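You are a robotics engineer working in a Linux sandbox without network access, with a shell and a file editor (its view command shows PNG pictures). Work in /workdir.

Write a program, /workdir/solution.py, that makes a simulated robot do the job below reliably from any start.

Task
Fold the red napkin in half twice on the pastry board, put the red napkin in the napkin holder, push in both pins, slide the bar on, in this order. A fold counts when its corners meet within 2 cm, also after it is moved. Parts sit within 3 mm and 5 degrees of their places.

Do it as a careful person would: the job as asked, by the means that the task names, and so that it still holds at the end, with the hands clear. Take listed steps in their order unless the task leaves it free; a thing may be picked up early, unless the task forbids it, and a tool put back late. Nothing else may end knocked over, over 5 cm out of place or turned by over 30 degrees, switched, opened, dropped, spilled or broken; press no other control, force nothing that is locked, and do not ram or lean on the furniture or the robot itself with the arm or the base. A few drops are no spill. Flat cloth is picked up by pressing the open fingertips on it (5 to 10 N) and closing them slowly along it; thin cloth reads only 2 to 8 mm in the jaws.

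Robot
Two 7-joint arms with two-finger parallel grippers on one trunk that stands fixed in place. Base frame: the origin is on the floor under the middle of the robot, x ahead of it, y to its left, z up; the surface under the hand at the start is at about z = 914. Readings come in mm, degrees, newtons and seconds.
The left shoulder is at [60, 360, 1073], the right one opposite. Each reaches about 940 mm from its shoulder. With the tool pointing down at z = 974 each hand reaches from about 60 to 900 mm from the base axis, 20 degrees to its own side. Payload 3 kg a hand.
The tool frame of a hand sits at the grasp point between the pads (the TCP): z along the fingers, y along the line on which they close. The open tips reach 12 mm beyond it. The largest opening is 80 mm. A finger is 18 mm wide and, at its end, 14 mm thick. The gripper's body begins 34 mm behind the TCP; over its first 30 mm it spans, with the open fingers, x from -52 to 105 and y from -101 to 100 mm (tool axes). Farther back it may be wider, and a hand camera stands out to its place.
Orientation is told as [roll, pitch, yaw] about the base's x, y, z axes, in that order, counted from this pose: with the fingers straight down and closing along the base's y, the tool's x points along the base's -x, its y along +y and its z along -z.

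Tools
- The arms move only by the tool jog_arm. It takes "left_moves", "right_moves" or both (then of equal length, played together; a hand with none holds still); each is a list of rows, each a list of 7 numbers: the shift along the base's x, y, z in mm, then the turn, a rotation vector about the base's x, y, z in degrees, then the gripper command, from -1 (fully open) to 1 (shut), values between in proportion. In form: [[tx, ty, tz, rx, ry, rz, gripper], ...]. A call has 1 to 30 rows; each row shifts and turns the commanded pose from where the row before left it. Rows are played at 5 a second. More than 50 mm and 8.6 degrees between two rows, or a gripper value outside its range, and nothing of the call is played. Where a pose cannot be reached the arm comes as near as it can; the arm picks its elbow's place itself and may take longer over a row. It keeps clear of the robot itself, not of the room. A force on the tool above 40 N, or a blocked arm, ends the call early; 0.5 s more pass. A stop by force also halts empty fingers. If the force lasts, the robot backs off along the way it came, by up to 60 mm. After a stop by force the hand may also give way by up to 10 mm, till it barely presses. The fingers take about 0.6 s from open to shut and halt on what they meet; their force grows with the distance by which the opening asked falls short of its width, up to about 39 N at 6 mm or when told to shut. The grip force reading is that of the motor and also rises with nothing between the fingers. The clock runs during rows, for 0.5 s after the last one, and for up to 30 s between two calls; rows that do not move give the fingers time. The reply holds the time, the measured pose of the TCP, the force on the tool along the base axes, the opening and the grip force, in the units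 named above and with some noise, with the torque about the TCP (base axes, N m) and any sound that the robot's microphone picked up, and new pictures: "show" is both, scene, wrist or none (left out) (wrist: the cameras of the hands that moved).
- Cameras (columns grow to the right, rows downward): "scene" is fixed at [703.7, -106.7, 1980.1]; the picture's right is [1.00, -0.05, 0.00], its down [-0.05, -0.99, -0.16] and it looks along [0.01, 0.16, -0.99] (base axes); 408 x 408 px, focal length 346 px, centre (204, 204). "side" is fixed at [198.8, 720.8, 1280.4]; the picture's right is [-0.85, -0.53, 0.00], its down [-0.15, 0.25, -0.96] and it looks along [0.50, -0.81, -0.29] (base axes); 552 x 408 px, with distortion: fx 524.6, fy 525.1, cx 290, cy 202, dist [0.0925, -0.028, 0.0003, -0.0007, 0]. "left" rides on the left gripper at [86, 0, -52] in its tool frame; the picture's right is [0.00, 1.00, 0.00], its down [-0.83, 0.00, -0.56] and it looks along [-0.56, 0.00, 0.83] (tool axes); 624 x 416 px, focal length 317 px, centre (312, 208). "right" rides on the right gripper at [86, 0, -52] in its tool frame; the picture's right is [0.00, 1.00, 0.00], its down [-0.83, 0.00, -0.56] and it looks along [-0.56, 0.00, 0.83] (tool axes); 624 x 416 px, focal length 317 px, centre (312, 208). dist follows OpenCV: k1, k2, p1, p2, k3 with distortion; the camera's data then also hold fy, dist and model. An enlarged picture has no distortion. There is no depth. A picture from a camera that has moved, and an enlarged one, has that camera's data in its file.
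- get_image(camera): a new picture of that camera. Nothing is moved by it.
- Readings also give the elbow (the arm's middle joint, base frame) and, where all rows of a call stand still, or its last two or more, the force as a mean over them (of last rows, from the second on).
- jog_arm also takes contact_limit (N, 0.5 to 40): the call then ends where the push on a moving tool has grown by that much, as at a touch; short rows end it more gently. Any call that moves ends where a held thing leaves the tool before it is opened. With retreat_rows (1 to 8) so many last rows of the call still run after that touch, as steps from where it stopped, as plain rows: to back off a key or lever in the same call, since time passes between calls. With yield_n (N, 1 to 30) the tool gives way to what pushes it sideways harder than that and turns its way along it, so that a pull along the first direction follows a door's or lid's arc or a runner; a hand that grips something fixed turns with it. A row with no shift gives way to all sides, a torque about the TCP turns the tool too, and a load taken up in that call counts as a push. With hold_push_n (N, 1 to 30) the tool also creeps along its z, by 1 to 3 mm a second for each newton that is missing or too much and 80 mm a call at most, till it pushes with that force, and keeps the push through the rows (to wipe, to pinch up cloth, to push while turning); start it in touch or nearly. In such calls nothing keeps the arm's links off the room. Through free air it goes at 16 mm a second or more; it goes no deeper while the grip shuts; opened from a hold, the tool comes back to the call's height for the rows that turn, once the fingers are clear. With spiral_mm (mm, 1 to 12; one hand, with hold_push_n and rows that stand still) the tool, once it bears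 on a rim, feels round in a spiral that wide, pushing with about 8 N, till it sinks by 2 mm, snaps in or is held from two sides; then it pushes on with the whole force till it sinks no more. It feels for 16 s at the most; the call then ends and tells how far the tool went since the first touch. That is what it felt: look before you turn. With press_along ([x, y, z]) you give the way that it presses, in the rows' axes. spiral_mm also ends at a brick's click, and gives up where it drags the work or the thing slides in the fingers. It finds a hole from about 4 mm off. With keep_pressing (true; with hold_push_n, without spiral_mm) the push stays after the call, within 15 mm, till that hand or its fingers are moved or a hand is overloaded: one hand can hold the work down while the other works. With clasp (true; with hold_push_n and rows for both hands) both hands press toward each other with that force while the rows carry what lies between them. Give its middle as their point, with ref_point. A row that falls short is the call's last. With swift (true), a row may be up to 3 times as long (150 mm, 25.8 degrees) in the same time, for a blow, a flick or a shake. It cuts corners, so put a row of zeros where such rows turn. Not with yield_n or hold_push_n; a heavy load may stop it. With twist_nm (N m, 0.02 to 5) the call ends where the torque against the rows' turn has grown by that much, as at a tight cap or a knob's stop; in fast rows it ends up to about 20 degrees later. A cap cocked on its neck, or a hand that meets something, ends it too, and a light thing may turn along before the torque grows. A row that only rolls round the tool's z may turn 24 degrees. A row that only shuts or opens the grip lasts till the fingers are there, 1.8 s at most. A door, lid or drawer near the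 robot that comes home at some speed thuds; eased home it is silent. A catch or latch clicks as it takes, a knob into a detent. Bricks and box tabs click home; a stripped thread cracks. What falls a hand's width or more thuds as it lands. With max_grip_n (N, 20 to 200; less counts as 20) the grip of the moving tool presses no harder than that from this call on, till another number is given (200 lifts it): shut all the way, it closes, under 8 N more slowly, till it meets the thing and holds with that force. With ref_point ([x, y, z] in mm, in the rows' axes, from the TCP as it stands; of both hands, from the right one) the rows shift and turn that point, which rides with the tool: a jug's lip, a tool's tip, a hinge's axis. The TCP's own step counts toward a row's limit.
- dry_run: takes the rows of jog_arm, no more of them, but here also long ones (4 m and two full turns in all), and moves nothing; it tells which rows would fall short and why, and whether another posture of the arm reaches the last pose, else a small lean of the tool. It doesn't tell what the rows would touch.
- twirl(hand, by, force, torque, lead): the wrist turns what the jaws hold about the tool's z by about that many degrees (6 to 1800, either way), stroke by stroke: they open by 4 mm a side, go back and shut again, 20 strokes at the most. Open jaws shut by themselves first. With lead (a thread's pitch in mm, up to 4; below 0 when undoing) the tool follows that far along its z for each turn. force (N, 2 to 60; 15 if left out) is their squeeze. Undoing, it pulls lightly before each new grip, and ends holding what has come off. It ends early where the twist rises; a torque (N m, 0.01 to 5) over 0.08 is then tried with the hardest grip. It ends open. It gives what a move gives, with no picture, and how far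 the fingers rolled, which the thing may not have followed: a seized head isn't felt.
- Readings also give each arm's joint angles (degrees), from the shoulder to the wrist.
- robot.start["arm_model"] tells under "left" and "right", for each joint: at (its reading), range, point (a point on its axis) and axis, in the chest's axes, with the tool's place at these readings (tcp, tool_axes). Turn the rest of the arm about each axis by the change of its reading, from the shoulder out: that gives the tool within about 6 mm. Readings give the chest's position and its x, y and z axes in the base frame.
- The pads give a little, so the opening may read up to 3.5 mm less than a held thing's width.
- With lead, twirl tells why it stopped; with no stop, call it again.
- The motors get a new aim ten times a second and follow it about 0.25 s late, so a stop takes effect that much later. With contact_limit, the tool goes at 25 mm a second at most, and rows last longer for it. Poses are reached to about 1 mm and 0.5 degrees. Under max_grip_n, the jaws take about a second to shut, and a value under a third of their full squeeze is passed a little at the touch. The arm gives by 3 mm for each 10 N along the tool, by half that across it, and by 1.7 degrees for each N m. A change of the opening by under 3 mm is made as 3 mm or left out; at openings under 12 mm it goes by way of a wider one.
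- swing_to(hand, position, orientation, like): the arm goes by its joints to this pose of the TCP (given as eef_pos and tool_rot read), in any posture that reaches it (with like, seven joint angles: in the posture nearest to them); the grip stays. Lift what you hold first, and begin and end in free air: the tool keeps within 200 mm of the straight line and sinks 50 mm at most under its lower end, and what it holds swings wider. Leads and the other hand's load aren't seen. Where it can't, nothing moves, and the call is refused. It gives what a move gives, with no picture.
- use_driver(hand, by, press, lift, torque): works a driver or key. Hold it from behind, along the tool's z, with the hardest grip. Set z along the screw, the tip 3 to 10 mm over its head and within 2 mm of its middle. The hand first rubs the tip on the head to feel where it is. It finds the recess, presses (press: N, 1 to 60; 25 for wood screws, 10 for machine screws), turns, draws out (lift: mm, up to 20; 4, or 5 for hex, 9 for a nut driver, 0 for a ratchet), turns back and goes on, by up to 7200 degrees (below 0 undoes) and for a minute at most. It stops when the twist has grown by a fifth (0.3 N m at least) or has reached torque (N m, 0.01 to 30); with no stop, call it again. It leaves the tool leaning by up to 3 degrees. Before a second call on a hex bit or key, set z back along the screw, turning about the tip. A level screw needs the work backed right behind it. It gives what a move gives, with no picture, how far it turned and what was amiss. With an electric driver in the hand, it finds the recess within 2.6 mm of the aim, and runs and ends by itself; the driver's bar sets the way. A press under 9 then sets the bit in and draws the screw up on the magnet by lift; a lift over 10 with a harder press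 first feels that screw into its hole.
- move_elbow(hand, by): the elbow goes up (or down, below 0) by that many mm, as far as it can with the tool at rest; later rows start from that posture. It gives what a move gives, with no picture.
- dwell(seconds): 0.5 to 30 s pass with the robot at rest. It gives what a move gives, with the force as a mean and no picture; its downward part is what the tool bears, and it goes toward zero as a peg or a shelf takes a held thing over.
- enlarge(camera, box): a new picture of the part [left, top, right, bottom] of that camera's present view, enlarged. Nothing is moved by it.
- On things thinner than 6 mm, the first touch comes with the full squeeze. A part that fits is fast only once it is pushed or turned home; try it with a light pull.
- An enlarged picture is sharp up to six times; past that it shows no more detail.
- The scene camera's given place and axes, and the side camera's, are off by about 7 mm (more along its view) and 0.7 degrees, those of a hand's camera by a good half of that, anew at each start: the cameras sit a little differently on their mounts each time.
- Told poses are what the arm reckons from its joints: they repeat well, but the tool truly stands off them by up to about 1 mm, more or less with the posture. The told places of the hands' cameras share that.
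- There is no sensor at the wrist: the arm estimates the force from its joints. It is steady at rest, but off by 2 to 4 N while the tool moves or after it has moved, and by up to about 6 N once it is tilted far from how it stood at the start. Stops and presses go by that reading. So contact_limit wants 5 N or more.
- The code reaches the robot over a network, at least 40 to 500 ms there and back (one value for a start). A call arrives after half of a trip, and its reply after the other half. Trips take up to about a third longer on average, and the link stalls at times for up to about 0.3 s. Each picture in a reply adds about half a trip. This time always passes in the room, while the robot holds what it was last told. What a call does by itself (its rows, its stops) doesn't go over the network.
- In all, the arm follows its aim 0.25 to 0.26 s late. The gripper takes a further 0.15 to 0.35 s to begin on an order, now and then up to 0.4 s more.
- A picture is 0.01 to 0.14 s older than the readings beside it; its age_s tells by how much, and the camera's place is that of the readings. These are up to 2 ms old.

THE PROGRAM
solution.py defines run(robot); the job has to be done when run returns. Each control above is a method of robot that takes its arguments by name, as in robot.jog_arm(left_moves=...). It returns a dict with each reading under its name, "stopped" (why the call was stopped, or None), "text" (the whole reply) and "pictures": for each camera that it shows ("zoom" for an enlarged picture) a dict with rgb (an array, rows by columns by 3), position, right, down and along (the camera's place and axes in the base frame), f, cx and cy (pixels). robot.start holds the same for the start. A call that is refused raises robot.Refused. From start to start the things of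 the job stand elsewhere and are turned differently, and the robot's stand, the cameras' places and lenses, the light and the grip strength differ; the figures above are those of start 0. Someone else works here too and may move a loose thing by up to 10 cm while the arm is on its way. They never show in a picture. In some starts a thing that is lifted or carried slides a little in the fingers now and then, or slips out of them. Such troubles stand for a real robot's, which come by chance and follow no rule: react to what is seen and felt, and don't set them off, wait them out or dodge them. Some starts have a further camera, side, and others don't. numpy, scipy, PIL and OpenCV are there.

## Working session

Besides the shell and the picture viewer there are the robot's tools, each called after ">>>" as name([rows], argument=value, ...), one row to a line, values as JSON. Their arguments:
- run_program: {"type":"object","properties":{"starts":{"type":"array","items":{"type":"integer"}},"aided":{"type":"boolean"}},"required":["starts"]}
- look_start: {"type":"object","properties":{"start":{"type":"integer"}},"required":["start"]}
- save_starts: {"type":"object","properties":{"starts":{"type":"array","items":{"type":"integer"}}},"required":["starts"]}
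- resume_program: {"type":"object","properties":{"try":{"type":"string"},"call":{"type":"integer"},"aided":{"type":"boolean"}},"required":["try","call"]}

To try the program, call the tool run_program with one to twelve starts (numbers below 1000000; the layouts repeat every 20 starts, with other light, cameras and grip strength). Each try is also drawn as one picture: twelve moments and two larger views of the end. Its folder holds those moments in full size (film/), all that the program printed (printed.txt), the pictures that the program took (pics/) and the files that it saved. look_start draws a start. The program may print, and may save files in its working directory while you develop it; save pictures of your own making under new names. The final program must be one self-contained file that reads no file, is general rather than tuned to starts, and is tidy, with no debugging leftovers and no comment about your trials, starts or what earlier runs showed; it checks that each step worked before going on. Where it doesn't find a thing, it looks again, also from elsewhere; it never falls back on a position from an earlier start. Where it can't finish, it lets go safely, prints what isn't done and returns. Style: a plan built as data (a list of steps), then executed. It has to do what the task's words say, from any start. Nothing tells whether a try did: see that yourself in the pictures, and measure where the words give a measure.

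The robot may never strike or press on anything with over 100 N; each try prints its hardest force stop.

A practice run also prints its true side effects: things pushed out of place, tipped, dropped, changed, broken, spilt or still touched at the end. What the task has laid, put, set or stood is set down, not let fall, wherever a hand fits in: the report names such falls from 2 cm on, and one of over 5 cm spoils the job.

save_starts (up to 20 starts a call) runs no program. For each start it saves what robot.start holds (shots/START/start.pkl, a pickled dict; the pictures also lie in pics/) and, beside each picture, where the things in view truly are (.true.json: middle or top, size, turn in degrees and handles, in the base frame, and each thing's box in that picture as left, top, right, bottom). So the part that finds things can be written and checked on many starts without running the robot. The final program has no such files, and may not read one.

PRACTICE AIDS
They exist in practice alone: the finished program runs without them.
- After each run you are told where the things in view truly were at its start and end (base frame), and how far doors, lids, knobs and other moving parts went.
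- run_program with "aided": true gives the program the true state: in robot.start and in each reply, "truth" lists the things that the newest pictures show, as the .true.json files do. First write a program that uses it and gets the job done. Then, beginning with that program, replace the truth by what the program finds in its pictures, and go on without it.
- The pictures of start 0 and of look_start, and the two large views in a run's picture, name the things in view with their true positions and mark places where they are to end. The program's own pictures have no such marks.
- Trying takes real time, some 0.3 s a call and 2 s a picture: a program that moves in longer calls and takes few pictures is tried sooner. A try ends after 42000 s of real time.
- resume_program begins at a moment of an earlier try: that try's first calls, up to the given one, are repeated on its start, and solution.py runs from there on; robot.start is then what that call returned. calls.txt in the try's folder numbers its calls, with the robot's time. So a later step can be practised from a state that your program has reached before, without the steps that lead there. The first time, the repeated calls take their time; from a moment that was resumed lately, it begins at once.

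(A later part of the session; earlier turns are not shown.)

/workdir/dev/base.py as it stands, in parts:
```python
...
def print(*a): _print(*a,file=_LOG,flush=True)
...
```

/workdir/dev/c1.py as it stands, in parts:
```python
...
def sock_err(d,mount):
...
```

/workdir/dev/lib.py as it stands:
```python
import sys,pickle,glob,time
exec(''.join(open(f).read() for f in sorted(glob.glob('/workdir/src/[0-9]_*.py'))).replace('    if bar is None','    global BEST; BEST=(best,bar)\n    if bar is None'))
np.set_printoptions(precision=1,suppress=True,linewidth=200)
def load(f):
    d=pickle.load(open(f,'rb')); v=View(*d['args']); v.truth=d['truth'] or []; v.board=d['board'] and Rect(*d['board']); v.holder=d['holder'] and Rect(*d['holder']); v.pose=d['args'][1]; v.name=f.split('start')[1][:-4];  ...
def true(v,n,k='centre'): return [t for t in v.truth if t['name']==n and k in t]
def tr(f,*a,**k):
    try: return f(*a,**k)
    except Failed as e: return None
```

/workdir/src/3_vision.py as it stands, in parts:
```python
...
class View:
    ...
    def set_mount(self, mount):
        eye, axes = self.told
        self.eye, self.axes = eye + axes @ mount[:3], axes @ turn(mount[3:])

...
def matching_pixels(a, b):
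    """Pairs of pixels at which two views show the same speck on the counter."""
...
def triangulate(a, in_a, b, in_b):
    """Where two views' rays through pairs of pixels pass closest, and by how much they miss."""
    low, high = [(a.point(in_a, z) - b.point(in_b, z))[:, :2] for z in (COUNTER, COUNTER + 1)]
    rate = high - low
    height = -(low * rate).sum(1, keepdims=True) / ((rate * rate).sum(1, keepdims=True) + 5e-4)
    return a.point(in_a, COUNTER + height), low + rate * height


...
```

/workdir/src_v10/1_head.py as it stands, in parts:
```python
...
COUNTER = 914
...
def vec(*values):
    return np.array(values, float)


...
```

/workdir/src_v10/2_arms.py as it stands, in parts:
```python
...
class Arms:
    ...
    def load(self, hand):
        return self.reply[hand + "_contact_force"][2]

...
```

View /workdir/v/g.png

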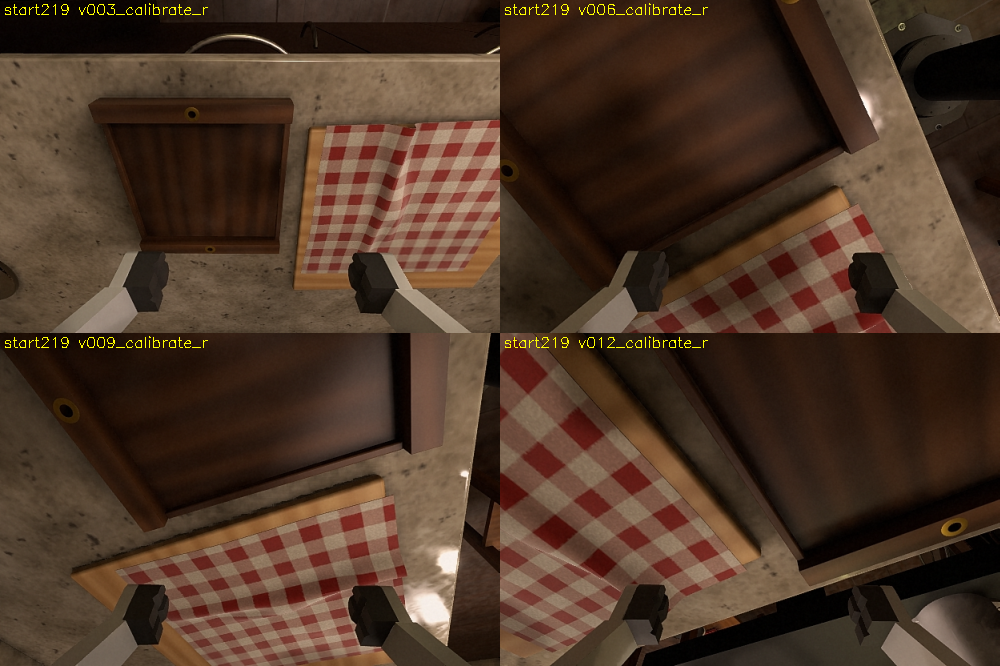

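```bash
cd /workdir && cat > dev/c2.py <<'EOF'
exec(open('/workdir/dev/c1.py').read().split("def one")[0])
def fit(views,pairs,prior=0.3,zw=0.2,fs=0.4,x0=np.zeros(6)):
    def misfit(mount):
        for view in views: view.set_mount(mount)
        errors = [prior * mount / vec(4, 4, 4, 0.4, 0.4, 0.4)]
        for a, b, pixels in pairs:
            points, miss = triangulate(a, pixels[:, 0], b, pixels[:, 1])
            errors += [miss.ravel(), zw * np.tanh((points[:, 2] - COUNTER) / 3)]
        return np.concatenate(errors)
    return least_squares(misfit, x0, loss="soft_l1", f_scale=fs).x
def one(d):
    fs=sorted(glob.glob(d+'/v*calibrate_r.pkl'))
    if len(fs)!=4 or not glob.glob(d+'/v*look_for_holder_r.pkl'): return
    vs=[load(f) for f in fs]
    P=lambda:[(a,b,matching_pixels(a,b)) for a,b in itertools.combinations(vs,2)]
    p1=P(); m1=fit(vs,p1); [v.set_mount(m1) for v in vs]; p2=P()
    ms=[m1,fit(vs,p2),fit(vs,p2,zw=0),fit(vs,p2,zw=.05),fit(vs,p2,zw=0.05,fs=.15)]
    return d,[len(p[2]) for p in p2],ms,np.array([sock_err(d,m)[:2] for m in ms])
ds=sorted(glob.glob('runs/06[58]*')+glob.glob('runs/074*')+glob.glob('runs/05[1-6]*'))
with Pool(8) as Q: R=[x for x in Q.map(one,ds) if x]
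R.sort(key=lambda r:-abs(r[3][0,1]))
for d,n,m,e in R[:6]: print(d[5:],n,m[0],m[1],m[2],e.ravel())
E=np.array([r[3] for r in R]); np.set_printoptions(precision=2); print(np.nanmean(E,0).ravel(),np.nanstd(E,0).ravel(),np.nanmax(abs(E),0).ravel(),sep='\n')
EOF
time python3 dev/c2.py
```

```text
074_start219 [109, 168, 17, 73, 62, 67] [-7.8  0.6 -6.5  0.8  1.  -0.9] [-3.5 -3.8 -9.5  0.4 -0.2 -0.3] [-3.5 -3.7 -9.6  0.4 -0.2 -0.3] [-3.3  4.4 -0.7  1.5 -0.7  1.5 -0.7  1.5 -0.6  1.5]
065_start152 [81, 140, 22, 63, 49, 37] [-2.  -0.4  9.2  0.4  0.1 -0.6] [-1.6 -0.7  8.9  0.4 -0.1 -0.4] [-1.6 -0.7  8.9  0.4 -0.1 -0.4] [-1.7  2.3 -1.5  1.8 -1.5  1.8 -1.5  1.8 -1.5  1.6]
065_start42 [91, 164, 26, 76, 48, 48] [ 0.8 -2.5 -3.6 -0.2 -0.1 -0.1] [ 1.  -2.7 -3.9 -0.2 -0.1  0. ] [ 1.  -2.7 -3.8 -0.2 -0.1  0. ] [-1.  -2.1 -0.9 -2.2 -0.9 -2.2 -0.9 -2.2 -0.8 -2.2]
068_start152 [77, 140, 22, 63, 48, 41] [-1.6 -0.5  8.5  0.4 -0.  -0.4] [-1.4 -0.6  8.8  0.4 -0.1 -0.4] [-1.4 -0.6  8.8  0.4 -0.1 -0.4] [-1.6  2.1 -1.4  1.9 -1.4  1.9 -1.4  1.9 -1.5  1.7]
074_start202 [78, 143, 37, 64, 51, 35] [-2.  -3.9  3.8  0.6  0.8 -0.7] [ 0.2 -6.1  1.8  0.4  0.2 -0.3] [ 0.2 -6.1  1.8  0.4  0.2 -0.3] [-1.2  2.1 -0.3  0.6 -0.3  0.7 -0.3  0.7 -0.3  0.7]
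068_start202 [82, 149, 38, 70, 56, 41] [-1.3 -4.2  2.6  0.6  0.6 -0.4] [ 0.1 -5.8  1.6  0.4  0.2 -0.3] [ 0.1 -5.7  1.6  0.4  0.2 -0.3] [-0.9  2.  -0.2  1.  -0.2  1.  -0.2  1.  -0.2  0.9]
[-0.57  0.04 -0.44 -0.12 -0.43 -0.1  -0.43 -0.1  -0.43 -0.11]
[0.94 1.3  0.83 1.05 0.83 1.05 0.83 1.05 0.84 1.03]
[3.3 4.4 2.8 2.2 2.8 2.2 2.8 2.2 2.9 2.2]
real	1m31.407s
user	2m35.191s
sys	0m18.115s
```

```bash
cd /workdir && ls && wc -l src/* && cat src/1_head.py src/2_arms.py src/3_vision.py
```

```text
build.py
dev
f2.sh
grid.py
l.sh
pics
runs
shots
solution.py
src
src_v10
src_v2
src_v3
src_v3b
src_v4
src_v5
src_v6
src_v7
src_v8
src_v9
st
start0
t.sh
t2.sh
truth.py
v
  155 src/1_head.py
  116 src/2_arms.py
  434 src/3_vision.py
  259 src/4_cloth.py
  345 src/5_parts.py
   71 src/6_plan.py
 1380 total
"""Fold the napkin twice, lay it in its holder, push in the pins, slide the bar on.

Everything is found with the two hand cameras, which are first calibrated on the counter.
Neither arm reaches both the parts and the holder, so the left hand sets each part down on
the cleared board and the right hand takes it from there.
Units are mm, degrees and newtons, in the base frame.
"""
import itertools
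import math
from contextlib import suppress
from functools import partial
from typing import Callable, NamedTuple, Optional

import cv2
import numpy as np
from numpy.lib.stride_tricks import sliding_window_view
from scipy.optimize import least_squares, minimize
from scipy.spatial.transform import Rotation

LEFT, RIGHT = HANDS = ("left", "right")
SIDE = {LEFT: 1, RIGHT: -1}
OTHER = {LEFT: RIGHT, RIGHT: LEFT}
X, Y, Z = np.eye(3)

# The robot.
DOWN = np.diag([-1.0, 1.0, -1.0])
SHOULDER = {h: np.array([60.0, 360.0 * SIDE[h], 1073.0]) for h in HANDS}
FLANGE, WRIST_OFFSET, WRIST_REACH = 207, 88, 703
TIP = 12                # from the TCP to the fingertips
FINGER = (18, 14)       # width and thickness of a fingertip
STIFFNESS = 2.3         # N for each mm that a hand is told to go into a surface
EMPTY_GAP = 0.9         # shut jaws that read less hold nothing

# The things.
COUNTER = 914
NAPKIN = 296
BOARD_SIZE, BOARD_TOP = 350, COUNTER + 12
HOLDER_FLOOR, HOLDER_TOP, HOLDER_INSIDE = COUNTER + 8, COUNTER + 26, 210
BLOCK_TOP, BLOCK_DEPTH = COUNTER + 20, 16
PIN_LENGTH, PIN_RADIUS, PIN_SPACING, SOCKET_DEPTH = 56, 4, 232, 18
BAR_LENGTH, BAR_WIDTH, BAR_HEIGHT = 254, 22, 18
PIN_SHOWING = {BOARD_TOP: PIN_LENGTH, BLOCK_TOP: PIN_LENGTH - BLOCK_DEPTH,
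               HOLDER_TOP: PIN_LENGTH - SOCKET_DEPTH}


class Failed(Exception):
    """A step did not work."""


class Lost(Failed):
    """A thing is nowhere to be seen, so that there is no use in trying again."""


# ---------------------------------------------------------------- geometry

def vec(*values):
    return np.array(values, float)


def norm(v):
    return float(np.linalg.norm(v))


def unit(v):
    return v / norm(v)


def at(p, z):
    return vec(p[0], p[1], z)


def heading(v):
    return math.degrees(math.atan2(v[1], v[0]))


def toward(angle):
    return vec(math.cos(math.radians(angle)), math.sin(math.radians(angle)), 0)


def wrap(angle, period):
    return (angle + period / 2) % period - period / 2


def turn(rotvec):
    return Rotation.from_rotvec(rotvec, degrees=True).as_matrix()


def turn_between(a, b):
    return Rotation.from_matrix(b @ a.T).as_rotvec(degrees=True)


def tool(yaw, lean=0.0, azimuth=None):
    """Axes of a hand that points down, yawed, with its fingers then leant toward an azimuth."""
    azimuth = yaw if azimuth is None else azimuth
    return turn(lean * toward(azimuth - 90)) @ turn(yaw * Z) @ DOWN


def in_reach(hand, p, axes):
    z = axes[:, 2]
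    d = p - FLANGE * z - SHOULDER[hand]
    return math.hypot(d @ z, norm(d - (d @ z) * z) - WRIST_OFFSET) < WRIST_REACH


def least_lean(hand, *stops):
    """The smallest lean with which a hand reaches every (point, yaw, azimuth)."""
    for lean in range(41):
        if all(in_reach(hand, p, tool(yaw, lean, azimuth)) for p, yaw, azimuth in stops):
            return lean
    raise Failed(f"the {hand} hand does not reach that far")


def tip_drop(axes, gap):
    """How far the lowest corner of the fingertips lies below the TCP."""
    return float(np.abs(axes[2]) @ [FINGER[0] / 2, gap / 2 + FINGER[1], TIP])


class Rect(NamedTuple):
    """A level rectangle: u runs along its length and w across it, to the left of u."""
    centre: np.ndarray
    yaw: float
    length: float = 0.0
    width: float = 0.0

    @property
    def u(self):
        return toward(self.yaw)

    @property
    def w(self):
        return toward(self.yaw + 90)

    def point(self, along, across=0.0, up=0.0):
        return self.centre + self.u * along + self.w * across + Z * up

    def corner(self, end, side):
        return self.point(end * self.length / 2, side * self.width / 2)

    def corners(self):
        return np.array([self.corner(end, side) for end in (-1, 1) for side in (-1, 1)])

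    def margin(self, p):
        """How far points lie inside the nearest edge."""
        d = p - self.centre
        return np.minimum(self.length / 2 - np.abs(d @ self.u), self.width / 2 - np.abs(d @ self.w))


def bounding_rect(points, yaw=0.0):
    """The rectangle of least diagonal round the points, with u within 45 degrees of yaw."""
    hull = points[cv2.convexHull(np.float32(points[:, :2]), returnPoints=False).ravel()]
    yaw = min(yaw + np.arange(-45, 45, 0.1), key=lambda a: norm(np.ptp(hull @ turn(a * Z), axis=0)))
    axes = turn(yaw * Z)
    low, high = (points @ axes).min(0), (points @ axes).max(0)
    return Rect(axes @ (low + high) / 2, yaw, *(high - low)[:2])


# ---------------------------------------------------------------- motion

class Arms:
    """Moves the hands to absolute poses, keeping track of what they were last told."""

    def __init__(self, robot):
        self.robot = robot
        self.reply = robot.start
        self.aim = {h: self.pose(h) for h in HANDS}
        self.opening = dict.fromkeys(HANDS, 80)

    def pos(self, hand):
        return vec(*self.reply[hand + "_eef_pos"])

    def pose(self, hand):
        angles = self.reply[hand + "_tool_rot"]
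        return self.pos(hand), Rotation.from_euler("xyz", angles, degrees=True).as_matrix() @ DOWN

    def gap(self, hand):
        return self.reply[hand + "_finger_gap"]

    def load(self, hand):
        return self.reply[hand + "_contact_force"][2]

    def holds(self, hand):
        return self.opening[hand] == 0 and self.gap(hand) > EMPTY_GAP

    def play(self, paths, open_to=None, **options):
        """Play equally long lists of poses. Tells whether the hands got to their end.

        With open_to, the jaws open evenly on the way.
        """
        count = len(next(iter(paths.values())))
        grips = {h: 1 - np.linspace(self.opening[h], open_to or self.opening[h], count + 1)[1:] / 40
                 for h in paths}
        self.opening.update({h: open_to or self.opening[h] for h in paths})
        for first in range(0, count, 30):
            moves = {}
            for hand, path in paths.items():
                poses = [self.aim[hand]] + path[first:first + 30]
                moves[hand + "_moves"] = [
                    np.r_[q - p, turn_between(a, b), grip].tolist()
                    for (p, a), (q, b), grip in zip(poses, poses[1:], grips[hand][first:])]
                self.aim[hand] = poses[-1]
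            self.reply = self.robot.jog_arm(**moves, **options)
            astray = any(norm(self.aim[h][0] - self.pos(h)) > 22 for h in paths)
            if self.reply["stopped"] or "out of reach" in self.reply["text"] or astray:
                self.aim.update({h: self.pose(h) for h in paths})
                return False
        return True

    def attempt(self, goals, step=40.0, turn_step=8.2, **options):
        """Take each hand through (waypoints..., end axes or None) in straight lines."""
        routes = {h: [self.aim[h][0], *goal[:-1]] for h, goal in goals.items()}
        turns = {h: np.zeros(3) if goal[-1] is None else turn_between(self.aim[h][1], goal[-1])
                 for h, goal in goals.items()}
        legs = np.max([np.linalg.norm(np.diff(r, axis=0), axis=1) for r in routes.values()], 0)
        legs += 1e-3
        rows = max(legs.sum() / step, max(norm(t) for t in turns.values()) / turn_step)
        counts = np.ceil(rows * legs / legs.sum()).astype(int)
        paths = {}
        for hand, route in routes.items():
            points = [a + (b - a) * k / n for a, b, n in zip(route, route[1:], counts)
                      for k in range(1, n + 1)]
            paths[hand] = [(p, turn(turns[hand] * k / len(points)) @ self.aim[hand][1])
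                           for k, p in enumerate(points, 1)]
        return self.play(paths, **options)

    def move(self, goals, step=40.0, **options):
        if not self.attempt(goals, step, **options):
            raise Failed(self.reply["stopped"] or "a hand fell short of its goal")

    def settle(self, hands):
        """In free air, take out what is left between the aim and the measured pose."""
        for _ in range(3):
            paths = {h: [self.aim[h]] for h in hands
                     if norm((self.aim[h][0] - self.pos(h)) * vec(1, 1, 0.5)) > 0.7
                     or norm(turn_between(self.aim[h][1], self.pose(h)[1])) > 0.35}
            if not paths:
                return
            self.aim.update({h: self.pose(h) for h in paths})
            self.play(paths)

    def shift(self, offsets, step=40.0):
        self.move({h: (self.aim[h][0] + d, None) for h, d in offsets.items()}, step)

    def jaws(self, hands, opening, rows=1):
        self.opening.update(dict.fromkeys(hands, opening))
        self.play({h: [self.aim[h]] * rows for h in hands})

    def press(self, forces, surface, spots=None):
        """Lower the fingertips on a surface till each hand pushes with its force.

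        Gives for each hand the commanded height at which it would just touch.
        """
        spots = spots or {h: self.aim[h][0] for h in forces}
        level = {h: surface + tip_drop(self.aim[h][1], self.opening[h]) for h in forces}
        self.move({h: (at(spots[h], level[h] + 22), at(spots[h], level[h] + 5), None)
                   for h in forces}, step=25)
        free = {h: self.load(h) for h in forces}
        down = {h: 5 + forces[h] / STIFFNESS for h in forces}
        for _ in range(6):
            self.shift({h: -Z * d for h, d in down.items()}, step=4)
            push = {h: self.load(h) - free[h] for h in forces}
            down = {h: float(np.clip((forces[h] - push[h]) / STIFFNESS, -2.5, 2.5))
                    for h in forces if not -1.5 < push[h] - forces[h] < 2}
            if not down:
                return {h: self.aim[h][0][2] + push[h] / STIFFNESS for h in forces}
        raise Failed("the fingertips do not settle on the surface")

    def feel_in(self, hand):
        """Feel round in a small spiral till the held part drops into place."""
        self.play({hand: [self.aim[hand]] * 2}, hold_push_n=12, spiral_mm=4)
        self.aim[hand] = self.pose(hand)


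# ---------------------------------------------------------------- pictures

def tones(rgb):
    """Redness, yellowness and lightness of each pixel, as logarithms."""
    r, g, b = np.log(cv2.GaussianBlur(rgb.astype(np.float32), (0, 0), 0.8) + 4).transpose(2, 0, 1)
    return np.dstack([r - g, g - b, r])


class View:
    """A hand camera's picture, with the camera's place corrected for its mount."""

    def __init__(self, picture, pose, gap, mount=np.zeros(6), stone=np.zeros(3)):
        self.f = vec(picture["f"], picture.get("fy", picture["f"]))
        self.middle = vec(picture["cx"], picture["cy"]) - 0.5
        self.rgb = np.ascontiguousarray(picture["rgb"])
        if "dist" in picture:
            lens = np.vstack([np.c_[np.diag(self.f), self.middle], Z])
            self.rgb = cv2.undistort(self.rgb, lens, vec(*picture["dist"]))
        self.told = (vec(*picture["position"]),
                     np.array([picture[k] for k in ("right", "down", "along")], float).T)
        self.set_mount(mount)
        self.tones = (tones(self.rgb) - stone).astype(np.float32)
        self.clear = np.ones(self.rgb.shape[:2], np.uint8)
        finger = [(-3, 14), (16, 14), (-3, -12), (5, -40), (36, -40)]
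        for side in (-1, 1):
            body = np.array([(x, side * (gap / 2 + y), z) for y, z in finger for x in (-11, 11)])
            shape = self.pixel(pose[0] + body @ pose[1].T).astype(np.int32)
            cv2.fillConvexPoly(self.clear, cv2.convexHull(shape), 0)

    def set_mount(self, mount):
        eye, axes = self.told
        self.eye, self.axes = eye + axes @ mount[:3], axes @ turn(mount[3:])

    def pixel(self, points):
        d = (points - self.eye) @ self.axes
        return self.middle + self.f * d[..., :2] / np.maximum(d[..., 2:], 1)

    def point(self, pixels, z):
        d = (pixels - self.middle) / self.f @ self.axes[:, :2].T + self.axes[:, 2]
        return self.eye + d * (z - self.eye[2]) / d[..., 2:]

    def sample(self, points):
        """The tones at a grid of points, and which of them the camera sees."""
        u, v = self.pixel(points).astype(np.float32).transpose(2, 0, 1)
        return (cv2.remap(self.tones, u, v, cv2.INTER_LINEAR, borderMode=cv2.BORDER_REPLICATE),
                cv2.remap(self.clear, u, v, cv2.INTER_NEAREST) > 0)


class Map:
    """A level rectangle as seen from straight above, each spot taken from the nearest view."""

    def __init__(self, views, area, cell=1.0):
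        self.cell = cell
        along, across = np.meshgrid(np.arange(-area.length / 2, area.length / 2, cell),
                                    np.arange(-area.width / 2, area.width / 2, cell))
        self.points = area.point(along[..., None], across[..., None])
        merged = np.zeros(self.points.shape, np.float32)
        nearest = np.full(along.shape, np.inf)
        for view in views:
            colour, seen = view.sample(self.points)
            distance = np.where(seen, np.linalg.norm(self.points - view.eye, axis=2), np.inf)
            merged = np.where((distance < nearest)[..., None], colour, merged)
            nearest = np.minimum(distance, nearest)
        self.seen = np.isfinite(nearest)
        self.tones = merged
        self.red, self.yellow, self.light = cv2.split(merged)


def morph(mask, operation, size):
    disc = cv2.getStructuringElement(cv2.MORPH_ELLIPSE, (size, size))
    return cv2.morphologyEx(mask.astype(np.uint8), operation, disc) > 0


def patches(mask, least):
    """The connected parts of a mask with at least so many cells, largest first."""
    _, labels, stats, _ = cv2.connectedComponentsWithStats(mask.astype(np.uint8))
    sizes = stats[1:, cv2.CC_STAT_AREA]
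    return [labels == k + 1 for k in np.argsort(-sizes)[:20] if sizes[k] >= least]


def peaks(score, least, count, apart=9):
    """Rows and columns of the highest local maxima."""
    top = (score >= cv2.dilate(score, np.ones((apart, apart)))) & (score > least)
    cells = np.argwhere(top)[np.argsort(-score[top])[:count]]
    return cells[:, 0], cells[:, 1]


def worktop(z):
    """The stretch of counter that the arms can work on."""
    return Rect(vec(765, 0, z), 0, 510, 1300)


def stone_tone(view):
    """The commonest light tone in a view of the counter; all colours are judged against it."""
    top = Map([view], worktop(COUNTER), 4)
    found = top.tones[top.seen]
< truncated lines 402-424 >
... 0 < i < 2 * search and 0 < j < 2 * search:
            fine = [(p - r) / (2 * (p - 2 * q + r) - 1e-9)
                    for p, q, r in (score[j, i - 1:i + 2], score[j - 1:j + 2, i])]
            spot = maps[0].points[y, x]
            pairs.append([a.pixel(spot), b.pixel(spot + at(vec(i, j) - search + fine, 0))])
    return np.reshape(pairs, (-1, 2, 2))


def triangulate(a, in_a, b, in_b):
    """Where two views' rays through pairs of pixels pass closest, and by how much they miss."""
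    low, high = [(a.point(in_a, z) - b.point(in_b, z))[:, :2] for z in (COUNTER, COUNTER + 1)]
    rate = high - low
    height = -(low * rate).sum(1, keepdims=True) / ((rate * rate).sum(1, keepdims=True) + 5e-4)
    return a.point(in_a, COUNTER + height), low + rate * height


def fit_mount(views):
    """The shift and turn of a camera on its mount that make its views agree."""
    pairs = [(a, b, matching_pixels(a, b)) for a, b in itertools.combinations(views, 2)]
    if sum(len(pixels) for _, _, pixels in pairs) < 40:
        raise Failed("the hand camera's views have too little in common")

    def misfit(mount):
        for view in views:
            view.set_mount(mount)
        errors = [0.3 * mount / vec(4, 4, 4, 0.4, 0.4, 0.4)]
        for a, b, pixels in pairs:
            points, miss = triangulate(a, pixels[:, 0], b, pixels[:, 1])
            errors += [miss.ravel(), 0.2 * np.tanh((points[:, 2] - COUNTER) / 3)]
        return np.concatenate(errors)

    return least_squares(misfit, np.zeros(6), loss="soft_l1", f_scale=0.4).x


# ---------------------------------------------------------------- finding things

def yellowish(top):
    """Wood and brass, as against cloth, steel and stone. Shade makes everything yellower."""
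    return top.yellow > np.clip(0.14 - 0.14 * top.light, 0.07, 0.27)


def red_checks(top):
    return morph(top.seen & (top.red - top.yellow > 0.45), cv2.MORPH_OPEN, 5)


def dyed_cloth(top):
    """The napkin's red and pink stripes, where they are lit well enough to tell from stone."""
    dyed = (top.red - 1.3 * top.yellow > 0.13) & (top.yellow < 0.07) & (top.light > -1.3)
    return morph(dyed & top.seen, cv2.MORPH_OPEN, 5) | red_checks(top)


def find_board(views):
    top = Map(views, worktop(BOARD_TOP))
    wood = top.seen & yellowish(top) & (top.yellow - top.red > 0.02) & (top.light > -0.9)
    wood = morph(wood, cv2.MORPH_OPEN, 7)
    for part in patches(morph(wood | dyed_cloth(top), cv2.MORPH_CLOSE, 5), 30000):
        bulk = wood & part & morph(morph(part, cv2.MORPH_CLOSE, 31), cv2.MORPH_OPEN, 25)
        if bulk.any():
            board = bounding_rect(top.points[bulk])
            if max(abs(board.length - BOARD_SIZE), abs(board.width - BOARD_SIZE)) < 16:
                return Rect(board.centre, board.yaw, BOARD_SIZE, BOARD_SIZE)
    raise Failed("the pastry board is not in full view")


def napkin_outline(views, board):
    """Points on the napkin's visible edge, as it lies on the board."""
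    top = Map(views, Rect(board.point(0, 0, 2), board.yaw, BOARD_SIZE + 220, BOARD_SIZE + 220))
    checks = red_checks(top)
    plain = (top.seen & ~yellowish(top) & (board.margin(top.points) > 6)
             & (cv2.distanceTransform(np.uint8(~checks), cv2.DIST_L2, 3) < 50))
    cloth = morph(morph(dyed_cloth(top) | plain, cv2.MORPH_CLOSE, 3), cv2.MORPH_OPEN, 3)
    parts = [part for part in patches(cloth, 2000) if np.count_nonzero(part & checks) > 400]
    if not parts:
        raise Failed("the napkin is not in view")
    contours, _ = cv2.findContours(np.uint8(parts[0]), cv2.RETR_EXTERNAL, cv2.CHAIN_APPROX_NONE)
    x, y = max(contours, key=len)[:, 0].T
    visible = morph(top.seen, cv2.MORPH_ERODE, 5)[y, x]
    if not visible.any():
        raise Failed("the napkin's edge is not in view")
    return top.points[y[visible], x[visible]]


def napkin_rect(outline, yaw):
    """The rectangle along whose sides most of an outline runs."""
    box = bounding_rect(outline, yaw)

    def rect(p):
        return Rect(box.point(p[0], p[1]), box.yaw + p[2], box.length + p[3], box.width + p[4])

    return rect(least_squares(lambda p: np.r_[rect(p).margin(outline), 0.1 * p], np.zeros(5),
                              loss="cauchy", f_scale=3).x)


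def find_checks(views, near, yaw):
    """The field of red checks on the folded napkin. Its centre is their centre of area."""
    top = Map(views, Rect(near, yaw, 440, 440))
    checks = morph(red_checks(top), cv2.MORPH_OPEN, 7)
    fields = patches(morph(checks, cv2.MORPH_DILATE, 37), 10000)
    if not fields:
        raise Failed("the napkin is not in view")
    points = top.points[checks & fields[0]]
    return bounding_rect(points, yaw)._replace(centre=points.mean(0))


def agreement(earlier, later, area, shift=0.0):
    """How alike the napkin's pattern is in earlier views and, shifted, in a later one."""
    maps = Map(earlier, area, 2), Map([later], area._replace(centre=area.centre + shift), 2)
    both = maps[0].seen & maps[1].seen
    return float(np.corrcoef([(m.red - m.yellow)[both] for m in maps])[0, 1])


def ring_kernel(cell, *bands):
    """A filter that adds up weighted means over (inner radius, outer radius, weight) bands."""
    n = math.ceil(max(band[1] for band in bands) / cell) + 1
    radius = np.hypot(*np.mgrid[-n:n + 1, -n:n + 1])
    kernel = np.zeros(radius.shape)
    for inner, outer, weight in bands:
        band = np.clip(np.minimum(radius - inner / cell, outer / cell - radius) + 0.5, 0, 1)
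        kernel += weight * band / band.sum()
    return kernel


def find_rings(views, area, cell):
    """Middles of the brass rings in an area, the clearest first."""
    top = Map(views, area, cell)
    brass = np.clip((top.yellow - top.red - 0.05) / 0.3, 0, 1) * top.seen
    score = cv2.filter2D(brass, -1, ring_kernel(cell, (5, 8, 1), (8, 11, -1)))
    score = cv2.GaussianBlur(score, (0, 0), 0.7 / cell)
    return top.points[peaks(score, 0.25, 12, round(24 / cell))]


def find_holder(views, area=worktop(HOLDER_TOP), cell=1.0):
    """The holder's floor, with u along the line through its two sockets."""
    for a, b in itertools.combinations(find_rings(views, area, cell), 2):
        if abs(norm(a - b) - PIN_SPACING) < 7:
            holder = Rect(at((a + b) / 2, HOLDER_FLOOR), wrap(heading(b - a), 180),
                          HOLDER_INSIDE, HOLDER_INSIDE)
            walls = [Map(views, Rect(p, holder.yaw, 10, 180), 2) for p in (a, b)]
            redness = [np.median(wall.red[wall.seen]) for wall in walls]
            if min(redness) > -0.05 and max(redness) > 0.12:    # glare may bleach one wall
                return holder
    raise Failed("the napkin holder's sockets are not in view")


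def brass_streaks(view):
    """The pixels of each patch of brass in a view."""
    red, yellow, light = cv2.split(view.tones)
    brass = (yellow - 0.5 * red > 0.42) & (light > -1.9) & (view.clear > 0)
    brass = morph(morph(brass, cv2.MORPH_CLOSE, 5), cv2.MORPH_OPEN, 3)
    return [np.argwhere(part)[:, ::-1].astype(float) for part in patches(brass, 60)]


def fit_silhouette(view, corners, count, contrast):
    """Fit a convex body to a picture. Gives its parameters and the mean contrast along its edge.

    corners(parameters) are the body's points; contrast compares the tones inside and outside.
    """
    image = cv2.GaussianBlur(view.tones, (0, 0), 0.8)

    def misfit(parameters):
        hull = cv2.convexHull(view.pixel(corners(parameters)).astype(np.float32))[:, 0]
        sides = np.roll(hull, -1, 0) - hull
        lengths = np.linalg.norm(sides, axis=1) + 1e-6
        ends = np.cumsum(lengths)
        way = (np.arange(400) + 0.5) / 400 * ends[-1]
        k = np.searchsorted(ends, way)
        edge = hull[k] + sides[k] * (1 - (ends[k] - way) / lengths[k])[:, None]
        out = sides[k][:, ::-1] * [1, -1] / lengths[k][:, None]
        u, v = np.float32([edge - 2 * out, edge + 2 * out]).transpose(2, 0, 1)
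        seen = cv2.remap(view.clear, u, v, cv2.INTER_NEAREST).all(0)
        return -float(np.mean(contrast(*cv2.remap(image, u, v, cv2.INTER_LINEAR)) * seen))

    simplex = np.vstack([np.zeros(count), np.eye(count)])
    best = minimize(misfit, simplex[0], method="Nelder-Mead",
                    options=dict(initial_simplex=simplex, xatol=0.03, fatol=1e-4))
    return best.x, -best.fun


def brass_contrast(inside, outside):
    return np.tanh((inside - outside) @ vec(-0.5, 1, 0) / 0.4)


def any_contrast(inside, outside):
    return np.tanh(np.linalg.norm((inside - outside) * vec(1.5, 1.5, 1), axis=-1) / 0.4)


def fit_pin(view, guess):
    """The foot of an upright pin near a guess, and how clearly its outline shows."""
    height = PIN_SHOWING[guess[2]]
    rim = np.array([toward(a) for a in range(0, 360, 20)])
    body = np.vstack([rim * PIN_RADIUS, rim * PIN_RADIUS + Z * (height - 1),
                      rim * (PIN_RADIUS - 1) + Z * height])
    p, contrast = fit_silhouette(view, lambda p: guess + at(p, 0) + body, 2, brass_contrast)
    return guess + at(p, 0), contrast


def upright_pins(view, ground):
    """Feet of the pins that stand on the board or in the block."""
    height, feet = PIN_SHOWING[ground], []
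    for pixels in brass_streaks(view):
        low, high = view.point(pixels, ground), view.point(pixels, ground + height)
        away = unit(at(low.mean(0) - view.eye, 0))
        by_foot = ((low - view.eye) @ away).min() + PIN_RADIUS
        by_head = ((high - view.eye) @ away).max() - PIN_RADIUS
        guess = at(view.eye + away * by_head, ground)
        if abs(by_foot - by_head) < 10 and worktop(ground).margin(guess) > 0:
            foot, contrast = fit_pin(view, guess)
            if contrast > 0.3:
                feet.append(foot)
    return feet


def streak_ends(pixels):
    middle = pixels.mean(0)
    spread, axes = np.linalg.eigh(np.cov(pixels.T))
    return middle + np.outer([-1, 1], axes[:, 1] * math.sqrt(3 * spread[1]))


def lying_pin(a, b):
    """The axis of a pin that lies on its side, from two views."""
    for in_a, in_b in itertools.product(*[map(streak_ends, brass_streaks(v)) for v in (a, b)]):
        for order in (1, -1):
            (p, q), miss = triangulate(a, in_a, b, in_b[::order])
            pin = Rect((p + q) / 2, wrap(heading(q - p), 180), PIN_LENGTH, 2 * PIN_RADIUS)
            if (np.abs(miss).max() < 4 and abs(norm((q - p)[:2]) - PIN_LENGTH) < 8
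                    and abs(q[2] - p[2]) < 28 and COUNTER - 5 < pin.centre[2] < HOLDER_TOP + 10):
                return pin
    raise Failed("no pin lies in view")


def bar_likeness(view, face):
    """How well a level rectangle passes for the bar's top: grey, smooth and sharply edged."""
    top = Map([view], face._replace(length=face.length + 15, width=face.width + 13))
    red, yellow, _ = np.median(top.tones[11:-10, 30:-30], (0, 1))
    if top.seen.mean() < 0.85 or red > 0.12 or yellow > 0.2:
        return 0.0
    across = np.linalg.norm(cv2.blur(top.tones[2:] - top.tones[:-2], (21, 1)), axis=2)[:, 15:-15]
    sides = np.percentile(across, 20, axis=1)
    ends = steps_along(top.tones[9:-8])
    edges = [sides[2:10].max(), sides[-10:-2].max(), ends[2:11].max(), ends[-11:-2].max()]
    marks = ends[30:-30].max() / 3 + np.median(across[12:-12], 1).max()
    return float(np.prod(np.minimum(edges, 0.3)) ** 0.25 / (marks + 0.01))


def steps_along(strip):
    """How much a strip's tones change at each place along it."""
    profile = strip.mean(0)
    return np.linalg.norm(profile[2:] - profile[:-2], axis=1)


def faces_by_holes(top):
    """Places for the bar's top that have a dark spot at each hole, and how dark these are."""
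    darkness = cv2.filter2D(top.light, -1, ring_kernel(1, (0, 4.5, -1), (6, 9, 1)))
    darkness *= morph(top.seen, cv2.MORPH_ERODE, 11) & (cv2.blur(top.red, (15, 15)) < 0.2)
    cells = peaks(darkness, 0.2, 50)
    holes = zip(top.points[cells], np.clip(darkness[cells] / 0.6, 0.5, 1))
    for (a, dark_a), (b, dark_b) in itertools.combinations(holes, 2):
        scale = norm(a - b) / PIN_SPACING
        if abs(scale - 1) < 0.04:
            face = Rect((a + b) / 2, wrap(heading(b - a), 180), BAR_LENGTH * scale, BAR_WIDTH)
            yield face, math.sqrt(dark_a * dark_b)


def faces_by_edges(view, top):
    """Places for the bar's top beside long straight edges; on its side it shows no holes."""
    grey = np.uint8(np.clip(160 + 100 * (top.light - 2 * top.yellow), 0, 255))
    lines = cv2.createLineSegmentDetector().detect(grey)[0]
    for line in [] if lines is None else lines.reshape(-1, 2, 2):
        a, b = [top.points[0, 0] + at(cell, 0) for cell in line]
        edge = Rect((a + b) / 2, wrap(heading(b - a), 180), norm(b - a))
        for side in (-10, 10) if edge.length > 70 else ():
            strip = Rect(edge.point(0, side), edge.yaw, 2 * BAR_LENGTH, 12)
            spans = sliding_window_view(steps_along(Map([view], strip).tones), BAR_LENGTH + 9)
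            ends = np.minimum(spans[:, :9].max(1), spans[:, -9:].max(1))
            along = np.argmax(ends / (spans[:, 25:-25].max(1) + 0.01)) + 5 - BAR_LENGTH / 2
            yield Rect(strip.point(along), strip.yaw, BAR_LENGTH, 20), 0.5


def find_bar(view, ground, expected=None):
    """The bar's underside. ground(point) tells the height of what it would lie on there."""
    best, bar = 1.45, None
    for level in (COUNTER, BOARD_TOP, HOLDER_TOP):
        top = Map([view], worktop(level + BAR_HEIGHT))
        for face, weight in [*faces_by_holes(top), *faces_by_edges(view, top)]:
            middle = view.eye + (face.centre - view.eye) * BAR_LENGTH / face.length - BAR_HEIGHT * Z
            if abs(middle[2] - ground(middle)) < 11:
                as_expected = expected is not None and norm(middle - expected) < 15
                score = bar_likeness(view, face) * weight * (1.5 if as_expected else 1)
                if score > best:
                    best, bar = score, Rect(middle, face.yaw, BAR_LENGTH, BAR_WIDTH)
    if bar is None:
        raise Failed("the bar is not in view")
    return bar


def bar_on_board(view, expected):
    """The exact place of the bar, from the outline of its top against the wood."""
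    rough = find_bar(view, lambda p: BOARD_TOP, expected)
    ends = [view.point(view.pixel(rough.point(end * BAR_LENGTH / 2, 0, BAR_HEIGHT)),
                       BOARD_TOP + BAR_HEIGHT) for end in (-1, 1)]

    def face(p):
        return Rect(np.mean(ends, 0) + at(p, 0), rough.yaw + p[2] / 2,
                    norm(ends[1] - ends[0]) + 2 * p[3], BAR_WIDTH)

    p, _ = fit_silhouette(view, lambda p: face(p).corners(), 4, any_contrast)
    return face(p)._replace(centre=at(face(p).centre, BOARD_TOP))


def same_end(before, after, bar):
    """How alike two views show the hole and the edge at the bar's left end."""
    end = max((bar.point(end * BAR_LENGTH / 2, 0, BAR_HEIGHT) for end in (-1, 1)), key=Y.dot)
    strip = Rect(end, bar.yaw, 80, 12)
    return float(np.corrcoef([steps_along(Map([v], strip).tones) for v in (before, after)])[0, 1])
```

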